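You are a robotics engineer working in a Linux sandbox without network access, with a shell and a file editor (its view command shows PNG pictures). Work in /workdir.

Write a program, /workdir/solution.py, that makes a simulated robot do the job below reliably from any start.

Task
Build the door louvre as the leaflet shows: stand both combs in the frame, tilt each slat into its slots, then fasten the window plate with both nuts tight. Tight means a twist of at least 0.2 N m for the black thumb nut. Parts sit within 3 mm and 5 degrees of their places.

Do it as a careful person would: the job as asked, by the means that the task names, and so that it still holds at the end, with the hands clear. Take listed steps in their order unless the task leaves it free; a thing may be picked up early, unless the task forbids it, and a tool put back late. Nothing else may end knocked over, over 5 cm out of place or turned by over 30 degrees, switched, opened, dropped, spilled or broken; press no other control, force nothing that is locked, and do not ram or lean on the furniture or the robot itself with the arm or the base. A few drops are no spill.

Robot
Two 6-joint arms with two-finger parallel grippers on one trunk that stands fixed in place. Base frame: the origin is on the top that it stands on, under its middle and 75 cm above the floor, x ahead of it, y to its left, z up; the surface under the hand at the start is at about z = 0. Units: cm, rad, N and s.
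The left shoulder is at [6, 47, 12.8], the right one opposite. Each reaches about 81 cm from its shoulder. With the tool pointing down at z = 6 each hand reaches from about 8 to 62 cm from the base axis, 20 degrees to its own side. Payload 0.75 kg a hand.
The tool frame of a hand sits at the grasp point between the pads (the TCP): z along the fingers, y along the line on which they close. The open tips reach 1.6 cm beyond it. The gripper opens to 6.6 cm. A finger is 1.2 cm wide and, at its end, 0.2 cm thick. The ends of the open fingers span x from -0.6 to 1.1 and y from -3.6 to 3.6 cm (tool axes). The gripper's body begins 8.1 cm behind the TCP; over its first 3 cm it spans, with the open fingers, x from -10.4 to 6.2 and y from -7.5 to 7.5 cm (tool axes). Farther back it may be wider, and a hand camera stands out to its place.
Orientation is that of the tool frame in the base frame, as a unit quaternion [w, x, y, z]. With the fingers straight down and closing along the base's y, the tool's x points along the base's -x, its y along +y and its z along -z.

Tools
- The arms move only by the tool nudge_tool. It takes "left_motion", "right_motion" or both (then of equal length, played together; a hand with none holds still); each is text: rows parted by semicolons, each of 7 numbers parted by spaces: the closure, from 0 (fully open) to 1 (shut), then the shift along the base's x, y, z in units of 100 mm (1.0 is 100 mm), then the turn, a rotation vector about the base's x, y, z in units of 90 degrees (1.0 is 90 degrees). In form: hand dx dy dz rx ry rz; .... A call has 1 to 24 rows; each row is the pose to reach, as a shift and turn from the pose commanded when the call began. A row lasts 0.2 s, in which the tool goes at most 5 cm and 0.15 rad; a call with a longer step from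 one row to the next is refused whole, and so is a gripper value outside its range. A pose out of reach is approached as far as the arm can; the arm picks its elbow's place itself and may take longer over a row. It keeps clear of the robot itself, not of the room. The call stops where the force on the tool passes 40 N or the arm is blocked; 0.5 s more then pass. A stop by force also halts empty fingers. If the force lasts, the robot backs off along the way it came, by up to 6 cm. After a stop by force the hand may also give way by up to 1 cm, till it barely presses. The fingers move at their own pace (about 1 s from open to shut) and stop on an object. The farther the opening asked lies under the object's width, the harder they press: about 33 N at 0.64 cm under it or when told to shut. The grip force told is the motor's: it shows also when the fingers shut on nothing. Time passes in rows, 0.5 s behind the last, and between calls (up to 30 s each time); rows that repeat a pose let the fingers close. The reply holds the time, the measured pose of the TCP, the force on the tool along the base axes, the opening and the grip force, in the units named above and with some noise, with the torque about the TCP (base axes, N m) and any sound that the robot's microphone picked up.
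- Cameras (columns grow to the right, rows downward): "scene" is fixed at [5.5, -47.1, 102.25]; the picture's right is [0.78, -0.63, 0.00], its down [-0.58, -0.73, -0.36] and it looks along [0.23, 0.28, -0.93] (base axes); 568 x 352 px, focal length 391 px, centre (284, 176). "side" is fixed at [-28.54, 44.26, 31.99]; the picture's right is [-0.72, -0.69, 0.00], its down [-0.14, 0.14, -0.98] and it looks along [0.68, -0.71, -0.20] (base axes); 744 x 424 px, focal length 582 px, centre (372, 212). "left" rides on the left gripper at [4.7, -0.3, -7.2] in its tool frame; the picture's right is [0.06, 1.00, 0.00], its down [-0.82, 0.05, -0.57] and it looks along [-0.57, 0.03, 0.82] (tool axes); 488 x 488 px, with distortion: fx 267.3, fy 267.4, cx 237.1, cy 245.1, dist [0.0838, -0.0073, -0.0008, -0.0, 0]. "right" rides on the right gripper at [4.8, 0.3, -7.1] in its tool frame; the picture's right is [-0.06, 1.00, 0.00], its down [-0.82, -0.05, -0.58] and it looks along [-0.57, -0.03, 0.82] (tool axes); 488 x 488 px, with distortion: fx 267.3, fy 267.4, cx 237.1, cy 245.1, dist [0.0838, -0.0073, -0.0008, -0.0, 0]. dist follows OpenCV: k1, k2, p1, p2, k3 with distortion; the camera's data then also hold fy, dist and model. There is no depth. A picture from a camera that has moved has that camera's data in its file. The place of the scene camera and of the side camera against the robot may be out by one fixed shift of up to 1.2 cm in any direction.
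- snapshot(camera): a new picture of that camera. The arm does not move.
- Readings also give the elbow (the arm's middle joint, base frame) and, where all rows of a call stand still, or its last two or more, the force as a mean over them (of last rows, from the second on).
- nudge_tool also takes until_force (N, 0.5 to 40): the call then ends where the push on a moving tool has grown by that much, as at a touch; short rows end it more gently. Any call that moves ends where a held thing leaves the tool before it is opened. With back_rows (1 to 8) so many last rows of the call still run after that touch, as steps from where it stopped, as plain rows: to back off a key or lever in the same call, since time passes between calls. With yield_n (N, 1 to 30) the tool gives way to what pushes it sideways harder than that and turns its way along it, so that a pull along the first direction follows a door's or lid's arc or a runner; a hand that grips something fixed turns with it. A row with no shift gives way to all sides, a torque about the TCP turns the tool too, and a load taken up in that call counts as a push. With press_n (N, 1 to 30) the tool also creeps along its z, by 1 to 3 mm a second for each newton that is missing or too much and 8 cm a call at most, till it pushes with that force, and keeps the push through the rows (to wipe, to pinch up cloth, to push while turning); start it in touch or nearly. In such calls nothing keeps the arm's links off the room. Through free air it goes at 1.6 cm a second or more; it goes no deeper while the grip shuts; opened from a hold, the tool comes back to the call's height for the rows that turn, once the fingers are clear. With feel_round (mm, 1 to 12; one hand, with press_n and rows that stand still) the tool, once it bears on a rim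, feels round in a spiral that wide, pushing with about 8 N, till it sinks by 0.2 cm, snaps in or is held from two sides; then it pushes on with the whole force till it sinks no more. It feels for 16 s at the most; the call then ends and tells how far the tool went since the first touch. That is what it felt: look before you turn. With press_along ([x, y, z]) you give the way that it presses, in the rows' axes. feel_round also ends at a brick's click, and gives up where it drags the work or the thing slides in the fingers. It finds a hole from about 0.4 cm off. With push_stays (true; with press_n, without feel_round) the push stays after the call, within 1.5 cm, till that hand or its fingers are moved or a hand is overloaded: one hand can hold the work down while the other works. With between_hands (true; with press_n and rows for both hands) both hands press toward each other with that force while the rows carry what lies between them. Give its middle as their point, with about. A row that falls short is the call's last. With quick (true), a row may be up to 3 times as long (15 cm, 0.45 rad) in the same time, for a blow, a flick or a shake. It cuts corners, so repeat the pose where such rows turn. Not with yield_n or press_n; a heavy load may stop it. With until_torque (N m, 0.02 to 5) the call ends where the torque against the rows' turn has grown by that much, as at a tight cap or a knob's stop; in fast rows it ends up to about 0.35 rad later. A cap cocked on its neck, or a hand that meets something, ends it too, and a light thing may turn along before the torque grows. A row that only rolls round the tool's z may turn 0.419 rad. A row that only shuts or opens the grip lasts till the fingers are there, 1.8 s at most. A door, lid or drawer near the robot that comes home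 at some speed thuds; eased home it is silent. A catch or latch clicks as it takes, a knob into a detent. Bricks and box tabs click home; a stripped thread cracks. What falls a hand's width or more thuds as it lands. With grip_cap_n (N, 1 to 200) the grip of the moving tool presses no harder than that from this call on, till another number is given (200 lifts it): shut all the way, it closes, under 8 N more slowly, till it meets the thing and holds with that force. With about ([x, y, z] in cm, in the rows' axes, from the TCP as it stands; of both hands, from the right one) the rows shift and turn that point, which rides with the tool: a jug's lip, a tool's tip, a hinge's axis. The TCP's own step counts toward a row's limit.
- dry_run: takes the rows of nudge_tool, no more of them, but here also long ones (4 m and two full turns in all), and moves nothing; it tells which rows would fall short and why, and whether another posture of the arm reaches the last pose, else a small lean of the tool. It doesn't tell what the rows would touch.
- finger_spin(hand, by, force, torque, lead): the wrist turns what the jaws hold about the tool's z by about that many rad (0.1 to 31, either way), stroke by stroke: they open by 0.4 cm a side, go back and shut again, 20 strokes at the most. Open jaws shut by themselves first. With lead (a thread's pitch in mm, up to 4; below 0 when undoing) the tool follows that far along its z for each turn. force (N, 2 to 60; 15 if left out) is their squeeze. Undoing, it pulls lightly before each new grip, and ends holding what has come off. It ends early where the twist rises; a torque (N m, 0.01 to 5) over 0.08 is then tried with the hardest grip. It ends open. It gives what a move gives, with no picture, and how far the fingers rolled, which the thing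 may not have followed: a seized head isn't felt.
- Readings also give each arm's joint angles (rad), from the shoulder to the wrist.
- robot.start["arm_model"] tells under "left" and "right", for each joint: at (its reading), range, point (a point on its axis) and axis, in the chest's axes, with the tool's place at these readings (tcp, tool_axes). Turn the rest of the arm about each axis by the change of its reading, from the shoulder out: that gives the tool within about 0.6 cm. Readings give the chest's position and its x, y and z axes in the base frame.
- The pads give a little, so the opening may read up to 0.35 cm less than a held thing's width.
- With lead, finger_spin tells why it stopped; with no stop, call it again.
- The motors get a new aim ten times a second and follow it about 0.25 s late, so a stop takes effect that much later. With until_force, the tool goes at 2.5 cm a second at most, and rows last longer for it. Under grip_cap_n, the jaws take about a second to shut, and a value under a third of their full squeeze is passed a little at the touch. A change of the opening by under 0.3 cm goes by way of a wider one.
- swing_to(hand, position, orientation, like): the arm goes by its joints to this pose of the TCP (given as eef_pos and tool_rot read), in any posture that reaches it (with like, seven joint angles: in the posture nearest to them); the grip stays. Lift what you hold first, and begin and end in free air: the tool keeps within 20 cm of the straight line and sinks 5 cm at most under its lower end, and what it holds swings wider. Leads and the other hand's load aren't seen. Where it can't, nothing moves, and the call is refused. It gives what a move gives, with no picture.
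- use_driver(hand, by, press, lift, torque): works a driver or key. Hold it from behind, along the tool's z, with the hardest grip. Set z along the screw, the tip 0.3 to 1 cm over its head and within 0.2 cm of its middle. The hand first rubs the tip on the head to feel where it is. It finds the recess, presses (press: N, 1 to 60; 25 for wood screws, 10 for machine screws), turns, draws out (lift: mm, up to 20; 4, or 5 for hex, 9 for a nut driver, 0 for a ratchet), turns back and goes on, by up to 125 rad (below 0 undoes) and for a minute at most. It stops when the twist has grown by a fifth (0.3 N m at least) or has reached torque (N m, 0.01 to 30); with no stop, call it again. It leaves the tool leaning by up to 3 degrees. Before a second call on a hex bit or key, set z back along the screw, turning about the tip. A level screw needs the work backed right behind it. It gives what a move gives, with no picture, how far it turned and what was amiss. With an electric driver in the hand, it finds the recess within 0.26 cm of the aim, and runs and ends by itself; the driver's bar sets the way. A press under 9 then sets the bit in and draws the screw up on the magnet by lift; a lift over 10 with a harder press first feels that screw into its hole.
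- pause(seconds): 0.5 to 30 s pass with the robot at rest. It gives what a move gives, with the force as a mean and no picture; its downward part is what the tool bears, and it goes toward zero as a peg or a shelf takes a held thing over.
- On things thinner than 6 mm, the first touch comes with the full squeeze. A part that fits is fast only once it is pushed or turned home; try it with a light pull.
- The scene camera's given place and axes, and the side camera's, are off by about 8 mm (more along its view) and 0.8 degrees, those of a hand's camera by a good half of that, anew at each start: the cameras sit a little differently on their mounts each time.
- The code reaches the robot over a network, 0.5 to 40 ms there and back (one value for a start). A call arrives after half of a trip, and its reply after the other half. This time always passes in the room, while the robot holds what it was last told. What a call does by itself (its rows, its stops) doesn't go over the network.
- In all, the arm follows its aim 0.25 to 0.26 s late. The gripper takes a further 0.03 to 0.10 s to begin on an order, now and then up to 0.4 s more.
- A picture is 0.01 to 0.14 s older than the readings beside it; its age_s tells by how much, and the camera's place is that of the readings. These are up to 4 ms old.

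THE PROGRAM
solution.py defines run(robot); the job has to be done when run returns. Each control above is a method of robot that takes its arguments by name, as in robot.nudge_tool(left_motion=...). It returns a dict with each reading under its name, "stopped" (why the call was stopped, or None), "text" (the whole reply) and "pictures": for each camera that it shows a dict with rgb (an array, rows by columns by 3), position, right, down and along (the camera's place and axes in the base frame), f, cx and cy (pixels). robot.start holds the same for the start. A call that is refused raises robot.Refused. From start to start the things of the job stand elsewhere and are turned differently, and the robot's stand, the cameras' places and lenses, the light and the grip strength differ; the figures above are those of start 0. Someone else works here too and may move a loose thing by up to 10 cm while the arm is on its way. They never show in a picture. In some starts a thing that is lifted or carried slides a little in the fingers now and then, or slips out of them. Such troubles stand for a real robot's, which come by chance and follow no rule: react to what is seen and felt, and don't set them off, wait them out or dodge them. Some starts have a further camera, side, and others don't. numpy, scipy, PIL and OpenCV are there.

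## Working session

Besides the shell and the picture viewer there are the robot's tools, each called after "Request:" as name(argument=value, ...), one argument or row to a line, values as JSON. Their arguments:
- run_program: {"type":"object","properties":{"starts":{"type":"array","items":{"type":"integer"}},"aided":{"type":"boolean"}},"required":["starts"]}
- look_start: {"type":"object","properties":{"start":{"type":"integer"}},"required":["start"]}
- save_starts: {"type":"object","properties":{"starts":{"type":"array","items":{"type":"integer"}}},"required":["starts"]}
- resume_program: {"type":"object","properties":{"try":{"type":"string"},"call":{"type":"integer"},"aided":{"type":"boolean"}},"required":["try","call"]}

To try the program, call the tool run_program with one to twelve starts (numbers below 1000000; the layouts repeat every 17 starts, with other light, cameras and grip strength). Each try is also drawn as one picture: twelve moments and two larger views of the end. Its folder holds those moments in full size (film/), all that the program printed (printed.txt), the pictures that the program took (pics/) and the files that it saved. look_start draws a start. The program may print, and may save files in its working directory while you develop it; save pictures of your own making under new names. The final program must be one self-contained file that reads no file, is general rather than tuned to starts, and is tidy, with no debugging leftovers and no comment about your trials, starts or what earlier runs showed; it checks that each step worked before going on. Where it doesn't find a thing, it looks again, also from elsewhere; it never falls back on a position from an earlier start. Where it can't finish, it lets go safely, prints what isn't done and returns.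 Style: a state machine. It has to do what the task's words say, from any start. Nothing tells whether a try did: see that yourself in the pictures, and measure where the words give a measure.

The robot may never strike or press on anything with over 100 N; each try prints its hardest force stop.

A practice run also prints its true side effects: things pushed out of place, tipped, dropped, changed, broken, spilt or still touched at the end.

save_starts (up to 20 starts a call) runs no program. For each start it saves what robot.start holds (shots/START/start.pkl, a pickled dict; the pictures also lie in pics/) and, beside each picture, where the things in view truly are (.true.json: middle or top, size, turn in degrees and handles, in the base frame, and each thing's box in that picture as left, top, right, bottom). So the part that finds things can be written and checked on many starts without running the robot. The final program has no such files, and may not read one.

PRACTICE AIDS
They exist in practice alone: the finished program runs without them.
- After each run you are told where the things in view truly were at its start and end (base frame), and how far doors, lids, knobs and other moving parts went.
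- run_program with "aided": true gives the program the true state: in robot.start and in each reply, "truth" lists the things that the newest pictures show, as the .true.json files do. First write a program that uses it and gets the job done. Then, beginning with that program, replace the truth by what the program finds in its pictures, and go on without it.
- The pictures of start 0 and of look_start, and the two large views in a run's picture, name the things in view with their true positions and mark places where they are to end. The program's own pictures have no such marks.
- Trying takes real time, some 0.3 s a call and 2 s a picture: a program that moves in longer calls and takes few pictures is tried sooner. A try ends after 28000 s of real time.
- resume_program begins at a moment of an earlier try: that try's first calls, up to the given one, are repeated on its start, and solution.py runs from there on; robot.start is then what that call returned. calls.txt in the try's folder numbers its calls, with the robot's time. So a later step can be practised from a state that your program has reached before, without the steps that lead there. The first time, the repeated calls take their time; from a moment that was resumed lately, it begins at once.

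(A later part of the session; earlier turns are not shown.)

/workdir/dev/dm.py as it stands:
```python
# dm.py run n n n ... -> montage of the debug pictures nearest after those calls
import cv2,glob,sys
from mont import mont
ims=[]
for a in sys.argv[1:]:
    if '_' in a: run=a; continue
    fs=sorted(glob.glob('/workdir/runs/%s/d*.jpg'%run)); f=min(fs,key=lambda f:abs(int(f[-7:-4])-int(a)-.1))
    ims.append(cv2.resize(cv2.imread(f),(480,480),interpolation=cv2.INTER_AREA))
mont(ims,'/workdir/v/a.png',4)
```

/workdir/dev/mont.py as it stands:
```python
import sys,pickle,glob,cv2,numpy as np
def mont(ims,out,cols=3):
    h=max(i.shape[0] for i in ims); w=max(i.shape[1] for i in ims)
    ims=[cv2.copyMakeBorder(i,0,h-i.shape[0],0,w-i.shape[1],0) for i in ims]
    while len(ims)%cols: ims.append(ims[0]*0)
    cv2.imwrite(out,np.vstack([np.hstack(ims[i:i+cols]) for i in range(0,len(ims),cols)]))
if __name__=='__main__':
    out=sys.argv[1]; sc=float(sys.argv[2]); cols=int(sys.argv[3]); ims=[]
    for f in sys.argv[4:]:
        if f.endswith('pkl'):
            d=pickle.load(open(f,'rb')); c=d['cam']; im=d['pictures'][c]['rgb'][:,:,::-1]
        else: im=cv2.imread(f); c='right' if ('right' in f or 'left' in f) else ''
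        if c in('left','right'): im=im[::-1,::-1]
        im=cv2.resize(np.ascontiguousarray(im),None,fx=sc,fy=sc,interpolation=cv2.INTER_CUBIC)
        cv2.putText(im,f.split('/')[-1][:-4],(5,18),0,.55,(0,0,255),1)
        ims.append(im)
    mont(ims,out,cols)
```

```bash
cd /workdir/runs/029_start87; awk '/== pick call 372/{f=1} f' log.txt | cut -c1-330 | head -70 | grep -v "look\|meas"; cd ../029_start92; grep "== [srhp]\|find\|grasp\|Setb\|push\|INJ\|SAYS\|grip" log.txt | cut -c1-150 | awk '/== pick call 527/{f=1} f' | grep -v "== recover\|== search" | head -50
```

```text
== pick call 372 t 715 real 1178 steps left 8
 373 717.4 move  l [-0.03 -0.23  0.14  0.05 -0.03 -0.44] F [-3.7  4.2  0. ] w 6.6
 373 717.4 move  r [-0.04  0.01  0.15  0.13 -0.12  0.05] F [2.4 1.3 0.7] w 6.6
           find    1 4s ['0.34 [29.8 -2.3  2. ] y179 p0 r26'] TRUE louvre slat [29.6, -2.3, 2.2] y-90.0 t30
 375 726.4 move  r [ 0.19  0.16  0.13  0.28 -0.11  0.05] F [-0.6 -1.4 -0.5] w 6.6
 375 726.4 move  l [-0.12  0.36 -0.28  0.44  0.32 -0.06] F [ 1.7 -2.6 -0.2] w 6.6
           find    2 7s ['0.71 [29.7 -2.3  2.2] y179 p0 r27'] TRUE louvre slat [29.6, -2.3, 2.2] y-90.0 t30
 377 733.9 push  r [ 0.1  -0.2   0.39 -0.02 -0.36 -0.1 ] F [ 1.9 -2.7  7.4] w 4.89
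           grasp   right 3.6 [29.7 -2.3  2.2] y179 p0 r27 tip [33.29 -2.04  1.28] z [-0.    0.23 -0.97]
 378 735.0 grip  r [-0.04 -0.09 -0.19 -0.11  0.25 -0.21] F [-0.9 -3.9  6. ] w 3.4
 379 736.4 move  r [-0.16 -0.17 -0.31 -0.22  0.06 -0.  ] F [-0.3  0.5 -0.6] w 0.11
== carry_on call 379 t 736 real 1211 steps left 8
== show call 379 t 736 real 1211 steps left 8
 380 740.5 move  r [ 2.31  1.35 -3.18  3.51 67.59 32.6 ] F [ 0.1  1.1 -0.8] w 0.11
 380 740.5 move  l [-17.97   8.13   5.32  24.88   8.75 -61.62] F [-0.2 -0.9 -1.6] w 6.6
Setback in show: a move was stopped
== recover call 380 t 740 real 1215 steps left 8
== carry_on call 380 t 740 real 1215 steps left 8
== show call 380 t 740 real 1215 steps left 8
  SAYS 383 nudge_tool left hand out of reach, approached as far as the arm can: row 3 (row 3: the arm would meet the other arm; short by 1.1 cm and 0.07 rad) | right hand out of reach, approached as far as the arm can: row 3 (row 3: the arm would meet the other arm; short by 0.2 cm and 0.07 rad) | stopped= None
 383 743.4 move  r [ 2.28  1.4  -3.26  3.86 67.74 32.72] F [-0.9  1.3 -0.2] w 0.11
 383 743.4 move  l [-16.86   4.32   7.18  11.19   5.77 -55.94] F [0.5 0.9 0.7] w 6.6
Setback in show: a move was stopped
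== recover call 383 t 743 real 1219 steps left 8
== carry_on call 383 t 743 real 1219 steps left 8
== show call 383 t 743 real 1219 steps left 8
  REFUSED 385 swing_to it found no way there; nothing moved
  SAYS 386 nudge_tool left hand out of reach, approached as far as the arm can: row 1 (row 1: the arm would meet the other arm; short by 1.1 cm and 0.07 rad) | right hand out of reach, approached as far as the arm can: row 1 (row 1: the arm would meet the other arm; short by 0.2 cm and 0.07 rad) | stopped= None
 386 745.2 move  r [ 2.28  1.4  -3.24  3.88 67.64 32.79] F [ 1.4  1.  -0.9] w 0.11
 386 745.2 move  l [-16.76   4.18   7.15  10.91   5.88 -55.46] F [0.3 0.8 0.7] w 6.6
Setback in show: a move was stopped
== recover call 386 t 745 real 1222 steps left 8
== carry_on call 386 t 745 real 1222 steps left 8
== show call 386 t 745 real 1222 steps left 8
  REFUSED 388 swing_to it found no way there; nothing moved
 389 746.8 move  r [ 2.22  1.34 -3.2   3.75 67.75 32.54] F [-0.9 -1.2 -0.4] w 0.11
 389 746.8 move  l [-16.78   4.18   7.13  10.91   5.88 -55.46] F [-0.2  0.1 -0.2] w 6.6
Setback in show: a move was stopped
== recover call 389 t 747 real 1225 steps left 8
== carry_on call 389 t 747 real 1225 steps left 8
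== show call 389 t 747 real 1225 steps left 8
  REFUSED 390 swing_to it found no way there; nothing moved
  SAYS 392 nudge_tool right hand out of reach, approached as far as the arm can: row 1 (row 1: the arm would meet the other arm; short by 0.9 cm and 0.07 rad) | stopped= None
 392 748.5 move  r [ 2.22  1.36 -3.19  3.85 67.8  32.57] F [ 0.  -1.7  0. ] w 0.11
 392 748.5 move  l [-16.78   4.18   7.13  10.91   5.88 -55.46] F [-0.5  0.9 -0.8] w 6.6
Setback in show: a move was stopped
== recover call 392 t 748 real 1227 steps left 8
== set_down call 392 t 748 real 1227 steps left 8
  REFUSED 393 swing_to it found no way there; nothing moved
 395 753.8 move  r [-0.21  0.21  1.06  0.43  1.1  -0.78] F [ 0.9  2.2 -0.9] w 0.11
 395 753.8 move  l [ 0.1   0.23  0.18  0.1  -0.34  0.26] F [ 0.3 -0.5 -1.7] w 6.6
 396 755.8 push  r [-0.12  0.36  1.53  1.13  0.47 -0.03] F [-3.  -4.7 23.9] w 0.23
 397 756.7 grip  r [-0.15 -0.41 -1.49 -1.61  0.64  0.39] F [-0.7  1.7  1.7] w 1.23
 398 757.8 push  r [ 0.27  0.16  0.21 -0.29  0.97 -0.33] F [-1.  -0.2 -1.7] w 1.23
== search call 398 t 758 real 1237 steps left 8
 401 765.2 move  r [ 0.18 -0.05 -0.8  -0.86 -0.25  0.71] F [ 0.   0.2 -1.6] w 6.6
 401 765.2 move  l [-0.15 -0.15 -0.1   0.    0.13  0.16] F [0.4 2.  0.7] w 6.6
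           find    1 2s ['0.47 [ 16.  -10.5   0.1] y179 p0 r0'] TRUE louvre slat [15.9, -10.5, 0.1] y-90.0 t0
 403 768.8 move  r [-0.05  0.05 -0.02  0.48 -0.11  0.13] F [-0.3 -4.8 -1.2] w 6.6
 403 768.8 move  l [-0.15  0.01 -0.08 -0.12  0.46  0.16] F [ 0.9 -2.   0.7] w 6.6
           find    2 5s ['0.94 [ 16.  -10.5   0.1] y179 p0 r0'] TRUE louvre slat [15.9, -10.5, 0.1] y-90.0 t0
== pick call 404 t 769 real 1255 steps left 8
 405 774.3 move  r [-0.1  -0.06  0.07 -0.14 -0.12 -0.03] F [1.1 2.7 0.2] w 6.6
== pick call 527 t 1088 real 1989 steps left 6
           find    3 6s ['1.19 [15.9 -5.7  0.1] y169 p0 r0'] TRUE louvre slat [15.9, -5.7, 0.1] y-102.0 t0
 530 1103.4 push  l [ 0.17 -0.32  1.63 -1.25 -0.48  0.03] F [-0.7  5.  16.4] w 4.79
           grasp   left 3.6 [15.9 -5.7  0.1] y169 p0 r0 tip [18.85 -6.25 -0.4 ] z [-0. -0. -1.]
 531 1104.8 grip  l [ 0.03  0.16 -1.25  0.81  0.17  0.13] F [-0.1  0.9  6.4] w 0.0
Setback in pick: the fingers did not close on the part
 532 1105.7 grip  l [-0.02 -0.04  0.01 -0.12  0.01 -0.01] F [ 1.  -0.9  8.7] w 0.63
 533 1107.1 push  l [ 0.05 -0.02 -0.22  0.36 -0.17  0.19] F [ 0.1 -0.1 -1.3] w 0.59
           find    1 2s ['0.39 [16.  -5.5  0.1] y170 p0 r0'] TRUE louvre slat [15.9, -5.5, 0.1] y-100.0 t0
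           find    2 3s ['0.88 [16.  -5.5  0.1] y170 p0 r0'] TRUE louvre slat [15.9, -5.5, 0.1] y-100.0 t0
== pick call 537 t 1113 real 2039 steps left 6
           find    3 6s ['1.20 [16.  -5.5  0.1] y170 p0 r0'] TRUE louvre slat [15.9, -5.5, 0.1] y-100.0 t0
 540 1127.6 push  l [ 0.08 -0.24  1.6  -1.04 -0.19 -0.04] F [-0.2  3.  16.3] w 4.82
           grasp   left 3.6 [16.  -5.5  0.1] y170 p0 r0 tip [18.93 -5.98 -0.4 ] z [ 0. -0. -1.]
 541 1129.0 grip  l [-0.09  0.26 -1.21  0.91  0.06 -0.11] F [ 1.  -1.4  5.3] w 0.0
Setback in pick: the fingers did not close on the part
 542 1129.9 grip  l [-0.    0.01  0.    0.    0.   -0.  ] F [ 0.9 -1.6  6.2] w 0.56
 543 1131.2 push  l [-0.07  0.19 -0.08  0.37 -0.06  0.17] F [ 0.1 -0.9 -1.6] w 0.59
           find    1 2s ['0.45 [15.9 -5.4  0.1] y170 p0 r0'] TRUE louvre slat [15.9, -5.4, 0.1] y-100.0 t0
           find    2 4s ['0.90 [15.9 -5.4  0.1] y170 p0 r0'] TRUE louvre slat [15.9, -5.4, 0.1] y-100.0 t0
== pick call 547 t 1138 real 2094 steps left 6
Setback in pick: no hand can take the part as it lies
== shove call 547 t 1138 real 2095 steps left 6
 549 1146.9 grip  l [ 0.02 -0.12  0.02  0.1  -0.01  0.26] F [-0.7  4.1 -0.4] w 0.0
 550 1151.5 push  l [ 0.07  0.05  0.29 -0.16  0.31  0.53] F [-2.   4.6 -0.5] w 0.0
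 551 1152.9 push  l [-0.01  0.22 -0.15  0.29  0.2  -0.31] F [ 0.5  0.3 -1.5] w 0.0
           find    1 2s ['0.45 [16.  -6.5  0.1] y177 p0 r0'] TRUE louvre slat [15.9, -6.5, 0.1] y-93.0 t0
           find    2 4s ['0.90 [16.  -6.5  0.1] y177 p0 r0'] TRUE louvre slat [15.9, -6.5, 0.1] y-93.0 t0
== pick call 555 t 1159 real 2134 steps left 6
           find    3 8s ['1.26 [15.9 -6.5  0.1] y177 p0 r0'] TRUE louvre slat [15.9, -6.5, 0.1] y-93.0 t0
 558 1176.2 push  l [ 0.12 -0.44  1.6  -1.27 -0.19  0.31] F [-1.3  6.1 17.5] w 4.72
           grasp   left 3.6 [15.9 -6.5  0.1] y177 p0 r0 tip [18.94 -6.62 -0.4 ] z [-0.  0. -1.]
 559 1177.6 grip  l [ 0.21  0.33 -1.24  0.69  0.14  0.32] F [-0.9 -0.8 11. ] w 0.0
Setback in pick: the fingers did not close on the part
 560 1178.5 grip  l [ 0.01 -0.19  0.04 -0.46 -0.1  -0.02] F [-0.1 -2.5  8.4] w 0.59
 561 1179.9 push  l [ 0.1  -0.32 -0.43 -0.32 -0.11  0.12] F [ 0.9 -3.3 -1.3] w 0.59
           find    1 2s ['0.42 [16.1 -7.4  0.1] y178 p0 r0'] TRUE louvre slat [16.0, -7.4, 0.1] y-92.0 t0
           find    2 5s ['0.88 [16.  -7.4  0.1] y178 p0 r0'] TRUE louvre slat [16.0, -7.4, 0.1] y-92.0 t0
== pick call 565 t 1187 real 2181 steps left 6
           find    3 6s ['1.23 [16.  -7.4  0.1] y178 p0 r0'] TRUE louvre slat [16.0, -7.4, 0.1] y-92.0 t0
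 568 1202.0 push  l [ 0.27 -0.45  1.59 -1.73 -0.23 -0.22] F [-1.   5.4 18.3] w 4.75
           grasp   left 3.6 [16.  -7.4  0.1] y178 p0 r0 tip [19.04 -7.51 -0.4 ] z [-0.  0. -1.]
 569 1203.4 grip  l [ 0.14  0.33 -1.21  1.27  0.22  0.17] F [-0.4 -0.4 11. ] w 0.0
Setback in pick: the fingers did not close on the part
 570 1204.3 grip  l [ 0.02 -0.16  0.01 -0.46 -0.1  -0.03] F [ 0.2 -0.2  9.3] w 0.63
 571 1205.8 push  l [ 0.01 -0.08 -0.81  0.26  0.13  0.11] F [-0.1  0.7 -2.4] w 0.59
           find    1 2s ['0.43 [16.1 -8.2  0.1] y178 p0 r0'] TRUE louvre slat [16.1, -8.2, 0.1] y-92.0 t0
           find    2 3s ['0.78 [16.1 -8.3  0.1] y178 p0 r0'] TRUE louvre slat [16.1, -8.2, 0.1] y-92.0 t0
== pick call 575 t 1212 real 2219 steps left 6
           find    3 7s ['1.11 [16.1 -8.3  0.1] y178 p0 r0'] TRUE louvre slat [16.1, -8.2, 0.1] y-92.0 t0
```

```bash
cd /workdir; sed -n 150,422p src/30_arm.py
```

```text
        """Where each joint stands in its dead band, from -1 to 1."""
        return np.clip((lead - self.lead(loads, np.zeros(6))) / np.maximum(self.state[12:], 0.002), -1, 1)

    def learn(self, loads, way, lead, travel, noise):
        self.cov[:6, :6] += np.eye(6) * (0.0007 + 0.002 * min(travel, 1.0)) ** 2
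        pushed = np.abs(way) == 1
        terms = self.terms(loads, way)[pushed]
        gain = self.cov @ terms.T @ np.linalg.inv(terms @ self.cov @ terms.T + noise[np.ix_(pushed, pushed)])
        self.state = self.state + gain @ (lead[pushed] - terms @ self.state)
        self.cov = self.cov - gain @ terms @ self.cov


class Arm:
    """One arm. Its poses are true ones, in the kit's world; load is the part that it holds."""

    OPEN, ROLL_FRICTION = 6.6, 0.04
    DEAD = np.array([0.001, 0.001, 0.001, 0.003, 0.002, 0.004])

    def __init__(self, start, side):
        self.side, self.linkage, self.friction, self.load = side, Linkage(start, side), Friction(), None
        self.read(start)
        self.command, self.opening, self.aim, self.adrift = self.told, self.OPEN, self.joints, True
        self.calibration = Calibration(self.linkage, inv(self.told) @ View(start["pictures"][side]).told)

    def read(self, reply):
        w, x, y, z = reply[self.side + "_tool_rot"]
        self.told = shift(*reply[self.side + "_eef_pos"]) @ turn(Rotation.from_quat([x, y, z, w]).as_rotvec())
        self.joints = self.linkage.backward(self.told)
        self.width = reply[self.side + "_gripper_width"]
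        self.torque = -self.told[:3, 2] @ reply[self.side + "_ft_torque"] - self.ROLL_FRICTION

    @property
    def pose(self):
        return self.calibration.tool(self.joints)

    @property
    def camera(self):
        return self.pose @ self.calibration.mount()

    def margin(self, *poses):
        return min(self.linkage.margin(self.calibration.joints(pose)) for pose in poses)

    def miss(self, pose):
        """How far the fingertips are from where this pose would put them."""
        return carry(self.pose, TIP) - carry(pose, TIP)

    def points(self):
        """Points on the hand and its load, in the tool's frame."""
        load = [carry(self.load.grip, self.load.shape.table[::12, :3])] if self.load else []
        return np.vstack([hand_points(self.width), *load])

    def path(self):
        return Path(self)

    def lose_command(self):
        """After a stop, or a call that moves the arm by itself, its command is only known roughly."""
        self.command, self.aim, self.adrift = self.told, self.joints, True

    def commands(self, path):
        """The poses to command so that the joints, in spite of their friction, follow the path."""
        way = self.friction.way(self.linkage.weights(self.joints), self.linkage.backward(self.command) - self.joints)
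        anchor, pushed, rows = self.joints, np.zeros(6), []
        for joints, opening in path:
            moving = np.abs(joints - anchor) > np.where((joints - anchor) * pushed > 0, 0, self.DEAD)
            way = np.where(moving, np.sign(joints - anchor), way)
            anchor, pushed = np.where(moving, joints, anchor), np.where(moving, way, pushed)
            lead = self.friction.lead(self.linkage.weights(anchor), way)
            rows.append((self.linkage.forward(anchor + lead), opening, pushed, joints))
        return rows

    def learn_friction(self, pushed, travel):
        """The tool's aim scatters in its turn about the TCP, which is no friction and is weighed less."""
        turns = np.array([self.linkage.backward(self.told @ turn(0.004 * axis)) - self.joints for axis in np.eye(3)])
        lead = self.linkage.backward(self.command) - self.joints
        self.friction.learn(self.linkage.weights(self.joints), pushed, lead, travel,
                            turns.T @ turns + np.eye(6) * 0.0012 ** 2)


class Path(list):
    """An arm's rows of (joints, opening), built up from where it was last aimed."""

    def __init__(self, arm):
        super().__init__()
        self.arm, self.joints, self.opening = arm, arm.aim, arm.opening

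    @property
    def end(self):
        return self.arm.calibration.tool(self.joints)

    def add(self, joints):
        self.joints = joints
        self.append((joints, self.opening))
        return self

    def to(self, pose):
        return self.add(self.arm.calibration.joints(pose))

    def swing(self, pose, terrain):
        """Goes there by the joints, easing in and out, and farther ahead or higher where something is in the way."""
        calibration, parts, points = self.arm.calibration, np.linspace(0, 1, 21), self.arm.points()
        change = calibration.joints(pose) - self.joints
        poses = [calibration.tool(self.joints + change * part) for part in parts]
        tents = np.minimum(parts / parts[1:-1, None], (1 - parts) / (1 - parts[1:-1, None]))
        for way, need in ((EX, crowding), (EZ, lambda cloud: 2.0 - terrain.clearance(cloud))):
            lack = np.maximum(need(np.array([carry(p, points) for p in poses])), 0)
            lack = np.maximum(lack - lack[0] * (1 - parts) ** 4 - lack[-1] * parts ** 4, 0)
            bulge = (lack[1:-1, None] * np.sin(tents * np.pi / 2)).max(0)
            poses = [shift(*way * size) @ p for size, p in zip(bulge, poses)]
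        steps = np.linalg.norm(np.array([gap(a, b) for a, b in zip(poses, poses[1:])]).reshape(-1, 2, 3), axis=2)
        rows = np.r_[0, np.cumsum((steps / (4.3, 0.138)).max(1) + 1e-6)]
        speeds = np.r_[0.5, np.ones(max(int(np.ceil(rows[-1])) - 1, 0)), 0.5]
        joints = np.array([calibration.joints(p) for p in poses])
        for row in np.cumsum(speeds) / speeds.sum() * rows[-1]:
            self.add(np.array([np.interp(row, rows, angles) for angles in joints.T]))
        return self

    def line(self, pose, step=1.5):
        """Goes there straight, by rows of this length."""
        start = self.end
        six = gap(start, pose)
        count = int(np.ceil(max(np.linalg.norm(six[:3]) / step, np.linalg.norm(six[3:]) / 0.13, 0.01) - 0.005))
        for part in np.arange(1, count + 1) / count:
            self.to(moved(start, six * part))
        return self

    def by(self, vector, step=1.5):
        return self.line(shift(*vector) @ self.end, step)

    def back(self, distance, step=1.5):
        return self.line(self.end @ shift(z=-distance), step)

    def wait(self, rows=1):
        for _ in range(rows):
            self.add(self.joints)
        return self

    def fingers(self, opening):
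        """Sets the opening from the next row on."""
        self.opening = min(opening, self.arm.OPEN)
        return self


class Body:
    """Both arms: plays their paths and keeps track of what was commanded."""

    def __init__(self, robot):
        self.robot = robot
        self.left, self.right = self.arms = [Arm(robot.start, side) for side in ("left", "right")]

    def other(self, arm):
        return self.left if arm is self.right else self.right

    def take(self, reply):
        for arm in self.arms:
            arm.read(reply)
        return reply

    def anchor(self, arm):
        """Gives the arm a known command again."""
        joints = arm.joints + arm.friction.lead(arm.linkage.weights(arm.joints), np.zeros(6))
        command = arm.linkage.forward(joints)
        x, y, z, w = Rotation.from_matrix(command[:3, :3]).as_quat()
        try:
            self.take(self.robot.swing_to(hand=arm.side, position=command[:3, 3].tolist(), orientation=[w, x, y, z],
                                          like=np.insert(joints * arm.linkage.sense, 2, 0.0).tolist()))
        except self.robot.Refused:
            return
        arm.command, arm.aim, arm.adrift = command, arm.joints, False

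    def play(self, *paths, **options):
        """Plays the paths together; gives the joints' last ways, or None if the robot stopped."""
        rows = {path.arm: self.within_limits(path.arm, path.arm.commands(path)) for path in paths if path}
        count = max(map(len, rows.values()), default=0)
        for first in range(0, count, 24):
            chunks = {arm: [mine[min(i, len(mine) - 1)] for i in range(first, min(first + 24, count))]
                      for arm, mine in rows.items()}
            motions = {arm.side + "_motion": self.motion(arm, chunk) for arm, chunk in chunks.items()}
            reply = self.take(self.robot.nudge_tool(**motions, **options))
            stopped = reply["stopped"] or "out of reach" in reply["text"]
            for arm, chunk in chunks.items():
                arm.command, arm.opening, _, arm.aim = chunk[-1]
                if stopped:
                    arm.lose_command()
            if stopped:
                return None
        return {arm: mine[-1][2] for arm, mine in rows.items()}

    def move(self, *paths):
        """Plays paths through free air."""
        for path in paths:
            if path.arm.adrift:
                self.anchor(path.arm)
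        before = {arm: arm.joints for arm in self.arms}
        ways = self.play(*self.staggered(*paths) if len(paths) == 2 else paths)
        if ways is None:
            raise Trouble("a move was stopped")
        for arm, pushed in ways.items():
            if np.linalg.norm(arm.miss(arm.calibration.tool(arm.aim))) > 2.0:
                arm.lose_command()
                raise Trouble("the %s hand fell short" % arm.side)
            arm.learn_friction(pushed, np.abs(arm.joints - before[arm]).max())

    def push(self, path, **options):
        """Plays a path that may meet something; gives how far the fingertips are from its end."""
        self.play(path, **options)
        path.arm.aim = path.arm.joints
        return path.arm.miss(path.end)

    def approach(self, path, pose, way, within):
        """Comes to the pose along the way, and once more while the fingertips are not within reach of it."""
        for _ in range(3):
            self.move(path.line(shift(*-way) @ pose).line(pose, 0.5))
            if np.linalg.norm(path.arm.miss(pose)) < within:
                break
            path = path.arm.path()

    def grip(self, arm, opening):
        """Moves the fingers alone and waits for them."""
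        arm.opening = min(opening, arm.OPEN)
        motion = self.motion(arm, [(arm.command, arm.opening)])
        if self.take(self.robot.nudge_tool(**{arm.side + "_motion": motion}))["stopped"]:
            arm.lose_command()
        arm.aim = arm.joints

    def roll(self, arm, to, **options):
        """Turns the wrist's last joint alone to this angle; tells whether the robot stopped it on the way."""
        angle = to - arm.linkage.backward(arm.command)[5]
        angles = np.linspace(0, angle, int(abs(angle) / 0.41) + 2)[1:]
        rows = [(arm.command @ turn(EZ * angle), arm.opening) for angle in angles]
        reply = self.take(self.robot.nudge_tool(**{arm.side + "_motion": self.motion(arm, rows)}, **options))
        arm.command, arm.aim = rows[-1][0], arm.joints
        if reply["stopped"]:
            arm.lose_command()
        return bool(reply["stopped"])

    @staticmethod
    def staggered(first, second):
        """Lets one of two paths wait as long as it takes for the hands to keep apart."""
        clouds = [[carry(path.arm.calibration.tool(joints), path.arm.points())
                   for joints in [path.arm.aim] + [row[0] for row in path]] for path in (first, second)]
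        apart = np.array([[cdist(a, b).min() for b in clouds[1]] for a in clouds[0]])
        time = np.arange(len(first) + len(second) + 1)

        def merit(delay):
            rows = np.clip(time + min(delay, 0), 0, len(first)), np.clip(time - max(delay, 0), 0, len(second))
            duration = max(len(first) - min(delay, 0), len(second) + max(delay, 0))
            return np.minimum(apart[rows], 5).min() - 0.01 * duration

        delay = max(range(-len(second), len(first) + 1), key=merit)
        late = second if delay > 0 else first
        late[:0] = [(late.arm.aim, late.arm.opening)] * abs(delay)
        return first, second

    @staticmethod
    def within_limits(arm, rows):
        """Splits the rows that are longer than the robot takes."""
        out, last = [], arm.command
        for pose, *rest in rows:
            six = gap(last, pose)
            count = int(max(np.linalg.norm(six[:3]) / 4.9, np.linalg.norm(six[3:]) / 0.148)) + 1
            out += [(moved(last, six * (i + 1) / count), *rest) for i in range(count)]
            last = pose
        return out

    @staticmethod
    def motion(arm, rows):
        """The rows as nudge_tool takes them, with turns that run on past half a circle."""
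        lines, last = [], np.zeros(3)
        for pose, opening, *_ in rows:
            step, spin = gap(arm.command, pose).reshape(2, 3)
            last = min(spin, spin - 2 * np.pi * unit(spin), key=lambda option: np.linalg.norm(option - last))
            lines.append(" ".join("%.6f" % value for value in (1 - opening / arm.OPEN, *step / 10, *last / (90 * DEG))))
        return ";".join(lines)
```

```bash
cd /workdir; cat src/45_search.py; cat dev/q25.py; cat dev/s1.py
```

```text
# ---------------------------------------------------------------------------------------------
# Finding loose parts, wherever and however they have come to lie
# ---------------------------------------------------------------------------------------------

LEVELS = (0.0, BOARD_TOP, BLOCK_TOP, BOARD_TOP + WALL_TOP + 0.1)
HUNCH, LIKELY, SURE = 0.13, 0.24, 0.5


def outlying(point):
    """How far a point in the board's frame lies outside the area where the hands work with ease."""
    return np.linalg.norm(point[:2] - np.clip(point[:2], (-16, -34), (7, 34)))


class NutFinder:
    """Finds thumb nuts in a hand camera's picture."""

    CELL = 0.2
    ATTITUDES = [shift(), rx(180)] + [rz(yaw) @ rx(tilt) for tilt in (25, 55, 90, 135) for yaw in range(0, 360, 45)]

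    def __init__(self, bench, view, part):
        self.bench, self.view, self.part = bench, view, part
        self.dark = view.is_black & ~(view.is_green | view.is_blue)
        self.darkest = self.dark & (view.soft.mean(2) < 52 * view.light)

    def guesses(self, count):
        """The darkest spots on the levels that a nut can lie on, as (level, pose)."""
        view, board, found, best = self.view, self.bench.board.pose, [], []
        terrain, leaflet = self.bench.terrain(self.part, spare=0), Terrain([(LEAFLET, board)], 0)
        for level in LEVELS:
            grid = np.meshgrid(np.arange(-30, 21, self.CELL), np.arange(-44, 52, self.CELL), level + NUT_FOOT)
            ground = carry(board, np.stack(grid, -1)[:, :, 0])
            points, heights = carry(inv(view.camera), ground), terrain.under(ground)
            borne = cv2.dilate((np.abs(heights - level) < 0.5).astype(np.uint8), np.ones((9, 9))) > 0
            borne &= (heights < level + 1.6) & (np.linalg.norm(points, axis=2) < 40) & (leaflet.under(ground) == 0)
            for mask in (self.dark, self.darkest):
                dark = (view.at(mask, view.project(points)) & view.shows(points)).astype(np.float32)
                inner, outer = (cv2.GaussianBlur(dark, (0, 0), size / self.CELL) for size in (0.7, 1.8))
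                score = (inner - outer) * borne
                peaks = (score >= cv2.dilate(score, np.ones((11, 11), np.uint8))) & (score > 0.2)
                found += [(value, level, shift(*point)) for value, point in zip(score[peaks], ground[peaks])]
        for _, level, pose in sorted(found, key=lambda guess: -guess[0]):
            if len(best) < count and all(distance(pose, other) > 1.1 for _, other in best):
                best.append((level, pose))
        return best

    def trials(self, level, pose):
        """The poses to fit from, each with its covariance and a bonus for lying as nuts mostly do."""
        eye = self.view.camera[:3, 3]
        for attitude in self.ATTITUDES:
            height = level - carry(attitude, NUT.table[:, :3])[:, 2].min()
            place = shift(*eye + (pose[:3, 3] - eye) * (height - eye[2]) / (pose[2, 3] - eye[2])) @ attitude
            if abs(attitude[2, 2]) > 0.99:
                yield place, spread((0.3, 0.3, 0.04), (0.5, 0.5, 0.01)), 0.04 + 0.02 * attitude[2, 2]
            else:
                yield place, spread(0.27, (12, 12, 0.01)), 0.0

    def attempt(self, pose, cov, bonus):
        """Fits the nut from this pose; gives the share of its edges that agree, and the trial to go on with."""
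        fit = self.bench.measure(self.view, self.part, cov, pose, 20)
        return fit.matched.sum() / max(fit.visible.sum(), 0.18 * len(NUT.table)) + bonus, fit.pose, cov, bonus

    def stands_out(self, pose):
        """How well a nut at this pose has its own colour, and another one round it, from 0 to 1."""
        view, pose = self.view, inv(self.view.camera) @ pose
        pixels = view.project(carry(pose, NUT.table[:, :3]))
        low, high = np.clip([pixels.min(0) - 6, pixels.max(0) + 7], 0, view.size).astype(int)
        window = slice(low[1], high[1]), slice(low[0], high[0])
        grid = np.stack(np.meshgrid(np.arange(low[0], high[0]), np.arange(low[1], high[1])), -1)
        rays, screens = view.rays(grid), self.bench.bodies(view, self.bench.known(self.part))
        mask = view.hidden(rays * 200, [(NUT, pose)]).reshape(grid.shape[:2]).astype(np.uint8)
        seen = ~view.hidden(rays * pose[2, 3] * 0.97, screens).reshape(mask.shape) & (view.blocked[window] == 0)
        inside = (cv2.erode(mask, np.ones((3, 3))) > 0) & seen
        band = (cv2.dilate(mask, np.ones((9, 9))) > cv2.dilate(mask, np.ones((5, 5)))) & seen
        if not inside.any() or not band.any():
            return 0.0
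        logs, weight = np.log(view.soft[window] + 20 * view.light), inside.astype(np.float32)[..., None]
        own = cv2.GaussianBlur(logs * weight, (0, 0), 3) / (cv2.GaussianBlur(weight, (0, 0), 3)[..., None] + 1e-6)
        change = np.linalg.norm(logs - own - 0.6 * (logs - own).mean(2, keepdims=True), axis=2)
        return (self.dark[window] & (change < 0.22))[inside].mean() * (change > 0.09)[band].mean()

    def candidates(self):
        """The best fits near each guess, as (merit, pose), the likeliest first."""
        others, found = [other.pose for other in self.bench.known(self.part) if other.shape is NUT], []
        for level, guess in self.guesses(8):
            fits = [self.attempt(*trial) for trial in self.trials(level, guess)]
            for count in (6, 3, 2):
                fits = sorted((fit for fit in fits if fit[0] > 0.4), key=lambda fit: -fit[0])[:count]
                fits = [max(fit, self.attempt(*fit[1:]), key=lambda fit: fit[0]) for fit in fits]
            found += [(share + 0.7 * self.stands_out(pose) - 0.68, pose) for share, pose, *_ in fits
                      if all(distance(pose, other) > 2.2 for other in others)]
        return sorted(found, key=lambda fit: -fit[0])

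    def find(self):
        """Where a nut shows, as (merit, pose), once on each line of sight; less will do where it has shown before."""
        eye, found = self.view.camera[:3, 3], []
        for merit, pose in self.candidates():
            sight, again = unit(pose[:3, 3] - eye), self.part.pose is not None and distance(pose, self.part.pose) < 0.6
            apart = all(np.linalg.norm(np.cross(sight, other[:3, 3] - eye)) > 1.2 for _, other in found)
            if apart and merit > (0.56 if again else 0.73):
                found.append((merit, pose))
        return found


class Clues:
    """A picture's edges, however faint, that none of the known things accounts for."""

    BINS = 12

    def __init__(self, bench, view, part):
        self.view, self.eye = view, view.camera[:3, 3]
        self.bodies = bench.bodies(view, [*bench.known(part), Part(MARKS, bench.board.pose)])
        own_colour = view.is_blue if part.shape.blue else ~(view.is_green | view.is_blue)
        self.foreign = cv2.erode((~own_colour).astype(np.uint8), np.ones((3, 3))) > 0
        logs = np.log(cv2.GaussianBlur(view.rgb, (0, 0), 1.1) + 100 * view.light)
        logs += 2 * cv2.GaussianBlur(logs - logs.mean(2, keepdims=True), (0, 0), 1.0)
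        gx, gy = (cv2.Sobel(logs, cv2.CV_32F, *order) * 500 for order in ((1, 0), (0, 1)))
        grain = np.percentile(np.hypot(gx, gy).max(2)[view.blocked == 0], 25)
        found = cv2.Canny(gx.astype(np.int16), gy.astype(np.int16), 2.2 * grain, 3.5 * grain, L2gradient=True)
        _, chain, sizes, _ = cv2.connectedComponentsWithStats(found)
        found = (found > 0) & (sizes[chain, cv2.CC_STAT_AREA] > 14) & (view.blocked == 0)
        found &= cv2.erode(self.foreign.astype(np.uint8), np.ones((5, 5))) == 0
        angle = 0.5 * np.arctan2((2 * gx * gy).sum(2), (gx * gx - gy * gy).sum(2)) + np.pi / 2
        self.explained = self.known_edges()
        self.foreign &= ~self.covered(bench.bodies(view, [other for other in bench.known(part) if other.overhangs]))
        found &= ~np.take_along_axis(self.explained, self.bin(angle)[None], 0)[0]
        found[0, 0] = True
        pixels, angles = np.argwhere(found)[:, ::-1], angle[found]
        self.rays, onward = (unit(view.rays(pixels + step * np.c_[np.cos(angles), np.sin(angles)]))
                             @ view.camera[:3, :3].T for step in (0, 1))
        self.planes, self.nearest = unit(np.cross(self.rays, onward)), []
        for k in range(self.BINS):
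            mine = np.abs(np.sin(angles - k * np.pi / self.BINS)) < 0.3
            mine[0] = True
            free = np.ones(found.shape, np.uint8)
            free[found] = ~mine
            label = cv2.distanceTransformWithLabels(free, cv2.DIST_L2, 3, labelType=cv2.DIST_LABEL_PIXEL)[1]
            self.nearest.append(np.flatnonzero(mine)[label - 1])
        self.nearest = np.array(self.nearest, np.int32)

    def bin(self, angle):
        return np.round(angle * self.BINS / np.pi).astype(int) % self.BINS

    def known_edges(self):
        """For each direction, the pixels on the known things' edges."""
        masks, rows = np.zeros((self.BINS, *self.foreign.shape), np.uint8), self.view.outline(self.bodies)
        for a, b in zip(*(self.view.project(rows[:, :3] + reach * rows[:, 3:6]) for reach in (-0.5, 0.5))):
            for k in self.bin(np.arctan2(*(b - a)[::-1]) + np.array([-0.26, 0, 0.26])):
                cv2.line(masks[k], np.round(a).astype(int).tolist(), np.round(b).astype(int).tolist(), 1, 4)
        return masks > 0

    def covered(self, bodies):
        """The pixels within the bodies' outlines."""
        mask = np.zeros(self.foreign.shape, np.uint8)
        for points in (carry(pose, shape.table[:, :3]) for shape, pose in bodies):
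            if points[:, 2].min() > 1:
                cv2.fillConvexPoly(mask, cv2.convexHull(np.round(self.view.project(points)).astype(np.int32)), 1)
        return mask > 0

    def match(self, points, along):
        """For points on edges: how much the picture can tell of each, and the ray to the nearest such edge."""
        into = inv(self.view.camera)
        local, ahead = carry(into, points), carry(into, points + 0.01 * along)
        pixels = self.view.project(local)
        step = self.view.project(ahead) - pixels
        u, v = np.moveaxis(np.clip(np.round(pixels).astype(int), 0, self.view.size - 1), -1, 0)
        k = self.bin(np.arctan2(step[..., 1], step[..., 0]))
        return self.view.shows(local) & ~self.explained[k, v, u], self.rays[self.nearest[k, v, u]]

    def against(self, points):
        """The share of these points on a face that show another colour than the part's."""
        local = carry(inv(self.view.camera), points)
        return (self.view.shows(local) & self.view.at(self.foreign, self.view.project(local))).mean(-1)


class SheetFinder:
    """Finds a comb, a slat or the plate by the clues of several pictures, in any attitude."""

    def __init__(self, bench, part, clues, barred):
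        self.bench, self.part, self.clues, self.rng = bench, part, clues, np.random.default_rng(len(clues))
        self.terrain = bench.terrain(part, spare=0)
        self.solid = bench.terrain(part, *(other for other in bench.parts if other.overhangs), spare=0)
        twins = [other.pose for other in bench.known(part) if other.shape is part.shape]
        self.barred = np.reshape([pose[:3, 3] for pose in twins + barred], (-1, 3))
        face = part.shape.table[part.shape.table[:, 8] > 0.5]
        face = face[self.rng.permutation(len(face))]
        self.half, self.rim, self.along = face[0, 2], face[:, :3] * (1, 1, 0), face[:, 3:6]
        long = np.abs(face[:, 3]) > 0.99
        self.anchors = self.rim[long]
        self.inside = self.anchors - self.rng.uniform(0.5, 1.7, (long.sum(), 1)) * face[long, 9:12]

    def seeds(self, clues, count):
        """Poses that put one of the part's long edges on an edge in the picture; the first third lie flat."""
        rng, flat = self.rng, np.arange(count) < count / 3
        level = rng.choice(LEVELS, count)
        edge = rng.integers(len(clues.rays), size=count)
        rays, planes = clues.rays[edge], clues.planes[edge]
        level_way = unit(np.cross(planes, EZ)) * rng.choice((-1, 1), (count, 1))
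        x = unit(level_way + np.cross(planes, level_way) * (rng.normal(0, 0.18, count) * ~flat)[:, None])
        y = unit(np.cross(EZ, x))
        roll = np.where(flat, np.pi * rng.integers(2, size=count), rng.uniform(0, 2 * np.pi, count))[:, None]
        y = y * np.cos(roll) + np.cross(x, y) * np.sin(roll)
        poses = np.tile(np.eye(4), (count, 1, 1))
        poses[:, :3, :3] = np.stack([x, y, np.cross(x, y)], -1)
        anchor = np.einsum("nij,nj->ni", poses[:, :3, :3], rng.choice(self.anchors, count))
        height = level + self.half + anchor[:, 2] - (poses[:, 2, :3] @ self.rim[:40].T).min(1)
        reach = (height - clues.eye[2]) / np.minimum(rays[:, 2], -0.01)
        poses[:, :3, 3] = clues.eye + rays * reach[:, None] - anchor
        keep = (reach > 5) & (reach < 45)
        keep[keep] = self.oddness(poses[keep], 25) < 0.3
        return poses[keep], flat[keep]

    @staticmethod
    def spread_out(poses, points):
        return points @ poses[:, :3, :3].transpose(0, 2, 1) + poses[:, None, :3, 3]

    def oddness(self, poses, count):
        """What speaks against poses: the part would be off the bench, sunk in, or not held up on every side."""
        points = self.spread_out(poses, np.vstack([self.rim[:count], self.inside[:count]]))
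        air, offsets = points[..., 2] - self.terrain.under(points), (points - poses[:, None, :3, 3]) * (1, 1, 0)
        along = unit(poses[:, None, :3, 0] * (1, 1, 0))
        afloat = np.max([np.where((offsets * side).sum(-1) > -0.4, air, 9).min(1)
                         for way in (along, np.cross(EZ, along)) for side in (way, -way)], 0)
        x, y, _ = carry(inv(self.bench.board.pose), poses[:, :3, 3]).T
        astray = (x > BOARD_HALF[0]) | (np.abs(y) > 46) | (cdist(poses[:, :3, 3], self.barred) < 1).any(1)
        sunk = -self.solid.clearance(points)
        return 0.15 * np.clip(afloat - 0.5, 0, 5) + 0.1 * np.clip(sunk - 0.3, 0, 4) + 9 * astray

    def weigh(self, poses, count, reach, clues, occlude=False):
        """How far the clues speak for each pose, and the equations of a step towards the edges that they show."""
        support, normal_eq, pull = 0, 0, 0
        along = self.along[:count] @ poses[:, :3, :3].transpose(0, 2, 1)
        for clue in clues:
            facing = (unit(clue.eye - poses[:, :3, 3]) * poses[:, :3, 2]).sum(1)
            face = (self.half * np.sign(facing)[:, None] * poses[:, :3, 2])[:, None]
            points = self.spread_out(poses, self.rim[:count]) + face
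            tells, rays = clue.match(points, along)
            if occlude:
                local = carry(inv(clue.view.camera), points).reshape(-1, 3)
                tells &= ~clue.view.hidden(local * 0.97, clue.bodies).reshape(tells.shape)
            pixel = np.linalg.norm(points - clue.eye, axis=-1) / clue.view.focal[0]
            sight = unit(points - clue.eye)
            normal = np.cross(sight, along)
            tells = tells * np.linalg.norm(normal, axis=-1) * np.minimum(0.08 / pixel, 1)
            tells *= np.minimum(0.4 + 1.5 * np.abs(facing), 1)[:, None]
            near = 1 / (1 + ((rays - sight) ** 2).sum(-1) * (clue.view.focal[0] / reach) ** 2)
            off_colour = clue.against(self.spread_out(poses, self.inside[:12])) * np.abs(poses[:, 2, 2])
            support += (tells * (near - 0.45)).mean(1) - 0.4 * off_colour
            normal = unit(normal)
            across = np.concatenate([normal, np.cross(points - poses[:, None, :3, 3], normal)], -1)
            weighted = across * (tells * near ** 2)[..., None]
            normal_eq += weighted.transpose(0, 2, 1) @ across
            pull += (weighted * ((normal * rays).sum(-1) * pixel * clue.view.focal[0])[..., None]).sum(1)
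        return support, normal_eq, pull

    def likeliest(self):
        """The best fit, as (merit, pose)."""
        poses = [] if self.part.pose is None else [self.part.pose]
        flat = [abs(pose[2, 2]) > 0.9999 for pose in poses]
        for clue in self.clues[-2:]:
            seeds, lying = self.seeds(clue, 120000)
            best = np.argsort(-self.weigh(seeds, 30, 5, [clue])[0])[:1500]
            poses, flat = poses + list(seeds[best]), flat + list(lying[best])
        if not poses:
            return 0, shift()
        poses, flat = np.array(poses), np.array(flat)
        for keep, count, reach in ((3000, 40, 7), (1500, 40, 5), (800, 60, 4), (400, 60, 3), (200, 90, 3),
                                   (100, 130, 2), (100, 200, 2), (60, 200, 2)):
            support, normal_eq, pull = self.weigh(poses, count, reach, self.clues, keep < 100)
            merit = support * np.where(flat, 1.08, 1) - self.oddness(poses, count)
            best = np.argsort(-merit)[:keep]
            poses, flat, merit = poses[best], flat[best], merit[best]
            stiff = np.array([0.1, 0.1, 0.1, 1, 1, 1]) + 1e7 * flat[:, None] * (0, 0, 1, 1, 1, 0)
            step = np.linalg.solve(normal_eq[best] + stiff[:, None] * np.eye(6), pull[best, :, None])[..., 0]
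            poses[:, :3, :3] = Rotation.from_rotvec(step[:, 3:]).as_matrix() @ poses[:, :3, :3]
            poses[:, :3, 3] += step[:, :3]
        return merit[0], poses[0]

    def find(self):
        """Where the part may be, as (merit, pose); older clues are dropped if the newest speak against them."""
        merit, pose = self.likeliest()
        if len(self.clues) > 1 and self.weigh(pose[None], 200, 2, self.clues[-1:], True)[0] < -0.05:
            del self.clues[:-1]
            merit, pose = self.likeliest()
        return [(merit, pose)] if merit > HUNCH else []
from s1 import *
for a in sys.argv[1:]:
    run,names=a.split(':'); V=dict(views(run))
    for n in names.split(','):
        k=[k for k in V if k[1:4]=='%03d'%int(n)][0]; b,v=V[k](); K=shift(36.2,-24.5)@inv(b.board.pose)
        p=[p for p in b.parts if p.shape is NUT and p.seat is None][0]; F=NutFinder(b,v,p)
        print(run,k,'guesses',[tuple(np.round(carry(K,P[:3,3]),1).tolist()) for _,P in F.guesses(6)])
        print('    ',['%.2f/%.2f %s t%d'%(m,F.stands_out(P),np.round(carry(K,P[:3,3]),1),np.degrees(np.arccos(P[2,2]))) for m,P in F.candidates()[:4]])
from lib import *
import json,io
SHAPES=dict(COMB=COMB,SLAT=SLAT,PLATE=PLATE,NUT=NUT,FRAME=FRAME,BOARD=BOARD)
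def thaw(f):
    class U(pickle.Unpickler):
        def persistent_load(s,k): return None if k=='robot' else globals()[k[2:]] if k[:2]=='c:' else SHAPES[k]
    return U(open(f,'rb')).load()
def views(run):
    """(bench, view) for each saved look"""
    pics={s:[] for s in 'lr'}
    for f in sorted(glob.glob('/workdir/runs/%s/pics/*_left.json'%run)+glob.glob('/workdir/runs/%s/pics/*_right.json'%run)):
        pics['l' if 'left' in f[-10:] else 'r'].append((f,json.load(open(f))))
    for f in sorted(glob.glob('/workdir/runs/%s/v*.pkl'%run)):
        def get(f=f):
            d=thaw(f); b=d['bench']; arm=b.body.left if f[-5]=='l' else b.body.right
            want=(arm.told@arm.calibration.nominal_mount)
            g,j=min(pics[f[-5]],key=lambda p:np.linalg.norm(np.array(p[1]['position'])-want[:3,3])+10*np.linalg.norm(np.array(p[1]['along'])-want[:3,2])+10*np.linalg.norm(np.array(p[1]['right'])-want[:3,0]))
            j=dict(j,rgb=cv2.imread(g[:-4]+'png')[:,:,::-1]); v=View(j); v.camera=d['camera']
            for h in b.body.arms: block_fingers(v,inv(h.pose)@v.camera,h.width)
            return b,v
        yield os.path.basename(f)[:-4],get
if __name__=='__main__':
  ims=[]
  for run,names in (('008_start3',('v001r','v005r','v008r','v011r','v013r','v007l')),):
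    for name,get in views(run):
        if name not in names: continue
        b,v=get(); K=shift(36.2,-24.5)@inv(b.board.pose); B=[]
        for i in (2,3,5,7,14):
            p=b.parts[i]; old=p.pose; p.pose=None; t=time.time(); F=Finder(b,v,p); r=F.find()
            seen=old is not None and v.shows(carry(inv(v.camera)@old,p.shape.table[:,:3])).mean()
            print(name,i,'%.1fs'%(time.time()-t),'inview %.2f'%seen,['%.2f/%.2f %s %d'%(m,sh,np.round(carry(K,P[:3,3]),1),np.degrees(np.arccos(min(1,P[2,2])))) for m,P,sh in r[:3]], None if old is None else np.round(carry(K,old[:3,3]),1)); p.pose=old
            if r: B.append((p.shape,inv(v.camera)@r[0][1]))
        ims.append(draw(v,B,sc=1,text=name))
  mont(ims,'/workdir/v/a.png',3)
```

```bash
cd /workdir/dev; python3 q25.py 029_start88:592,594,596,598,600 2>&1 | cut -c1-200 | head -60; python3 dm.py 029_start88 592 594 600 607; ls ../runs/029_start88/d59* ../runs/029_start88/d60*
```

```text
029_start88 v592r guesses [(15.6, -13.7, 1.0), (30.0, -13.7, 3.7), (31.6, -13.5, 2.2), (36.0, -12.5, 2.2), (49.0, -20.7, 7.1), (40.2, -12.5, 7.1)]
     ['0.80/0.97 [ 15.6 -13.7   0.5] t179', '0.72/0.89 [ 15.4 -13.7   1.1] t16', '0.45/0.88 [ 46.3 -11.3   2.7] t122', '0.43/0.53 [ 35.4 -12.7   2.2] t52']
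029_start88 v594r guesses [(15.6, -13.7, 1.0)]
     ['0.80/0.99 [ 15.5 -13.7   0.5] t16', '0.78/0.98 [ 15.5 -13.6   0.6] t10']
029_start88 v596r guesses [(15.6, -13.7, 1.0), (28.2, 4.3, 2.2)]
     ['0.95/0.99 [ 15.6 -13.7   0.3] t11', '0.91/0.99 [ 15.6 -13.7   0.4] t11', '0.03/0.24 [28.2  4.1  2.7] t35', '-0.04/0.24 [28.   4.   2.6] t141']
029_start88 v598r guesses [(15.6, -13.7, 1.0)]
     ['0.77/0.97 [ 15.6 -13.7   0.7] t19', '0.71/0.97 [ 15.6 -13.7   0.7] t20']
Traceback (most recent call last):
  File "/workdir/dev/q25.py", line 5, in <module>
    k=[k for k in V if k[1:4]=='%03d'%int(n)][0]; b,v=V[k](); K=shift(36.2,-24.5)@inv(b.board.pose)
      ~~~~~~~~~~~~~~~~~~~~~~~~~~~~~~~~~~~~~~~^^^
IndexError: list index out of range
../runs/029_start88/d592.jpg
../runs/029_start88/d594.jpg
../runs/029_start88/d596.jpg
../runs/029_start88/d598.jpg
../runs/029_start88/d601.jpg
../runs/029_start88/d607.jpg
```

```bash
cd /workdir/dev; python3 - <<'E'
import cv2,numpy as np,glob
ims=[cv2.imread('/workdir/runs/029_start88/d%d.jpg'%n) for n in (592,594,601,607,614)]
ims=[i for i in ims if i is not None]
cv2.imwrite('/workdir/v/a.png',cv2.resize(np.hstack(ims),None,fx=.55,fy=.55,interpolation=cv2.INTER_AREA))
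E
sed -n 1,214p ../src/20_vision.py | awk '/def fit/,0'
```

```text
    def fit(self, bodies, pivot, cov, screens=(), tries=60):
        """Moves the bodies as one, by a twist of this covariance in the pivot's frame, onto the edges."""
        rows = self.outline(bodies, screens)
        if len(rows) < 12:
            return Fit(pivot, len(bodies))
        guesses = self.search(rows, pivot, cov, tries) if tries else [np.zeros(6)]
        fits = [self.refine(bodies, screens, pivot, cov, six) for six in guesses]
        return max(fits, key=lambda fit: fit.matched.sum() / max(fit.visible.sum(), 0.7 * len(rows))
                   - 0.003 * fit.surprise)


class Fit:
    """The outcome of a fit: the pivot's new pose, and how many edge points agree with it."""

    def __init__(self, pose, bodies):
        self.pose, self.cov = pose, np.eye(6)
        self.visible, self.matched = np.zeros(bodies), np.zeros(bodies)
        self.share, self.surprise = 0.0, 0.0

    def good(self, share=0.55, points=30):
        return self.share >= share and self.matched.sum() >= points
```

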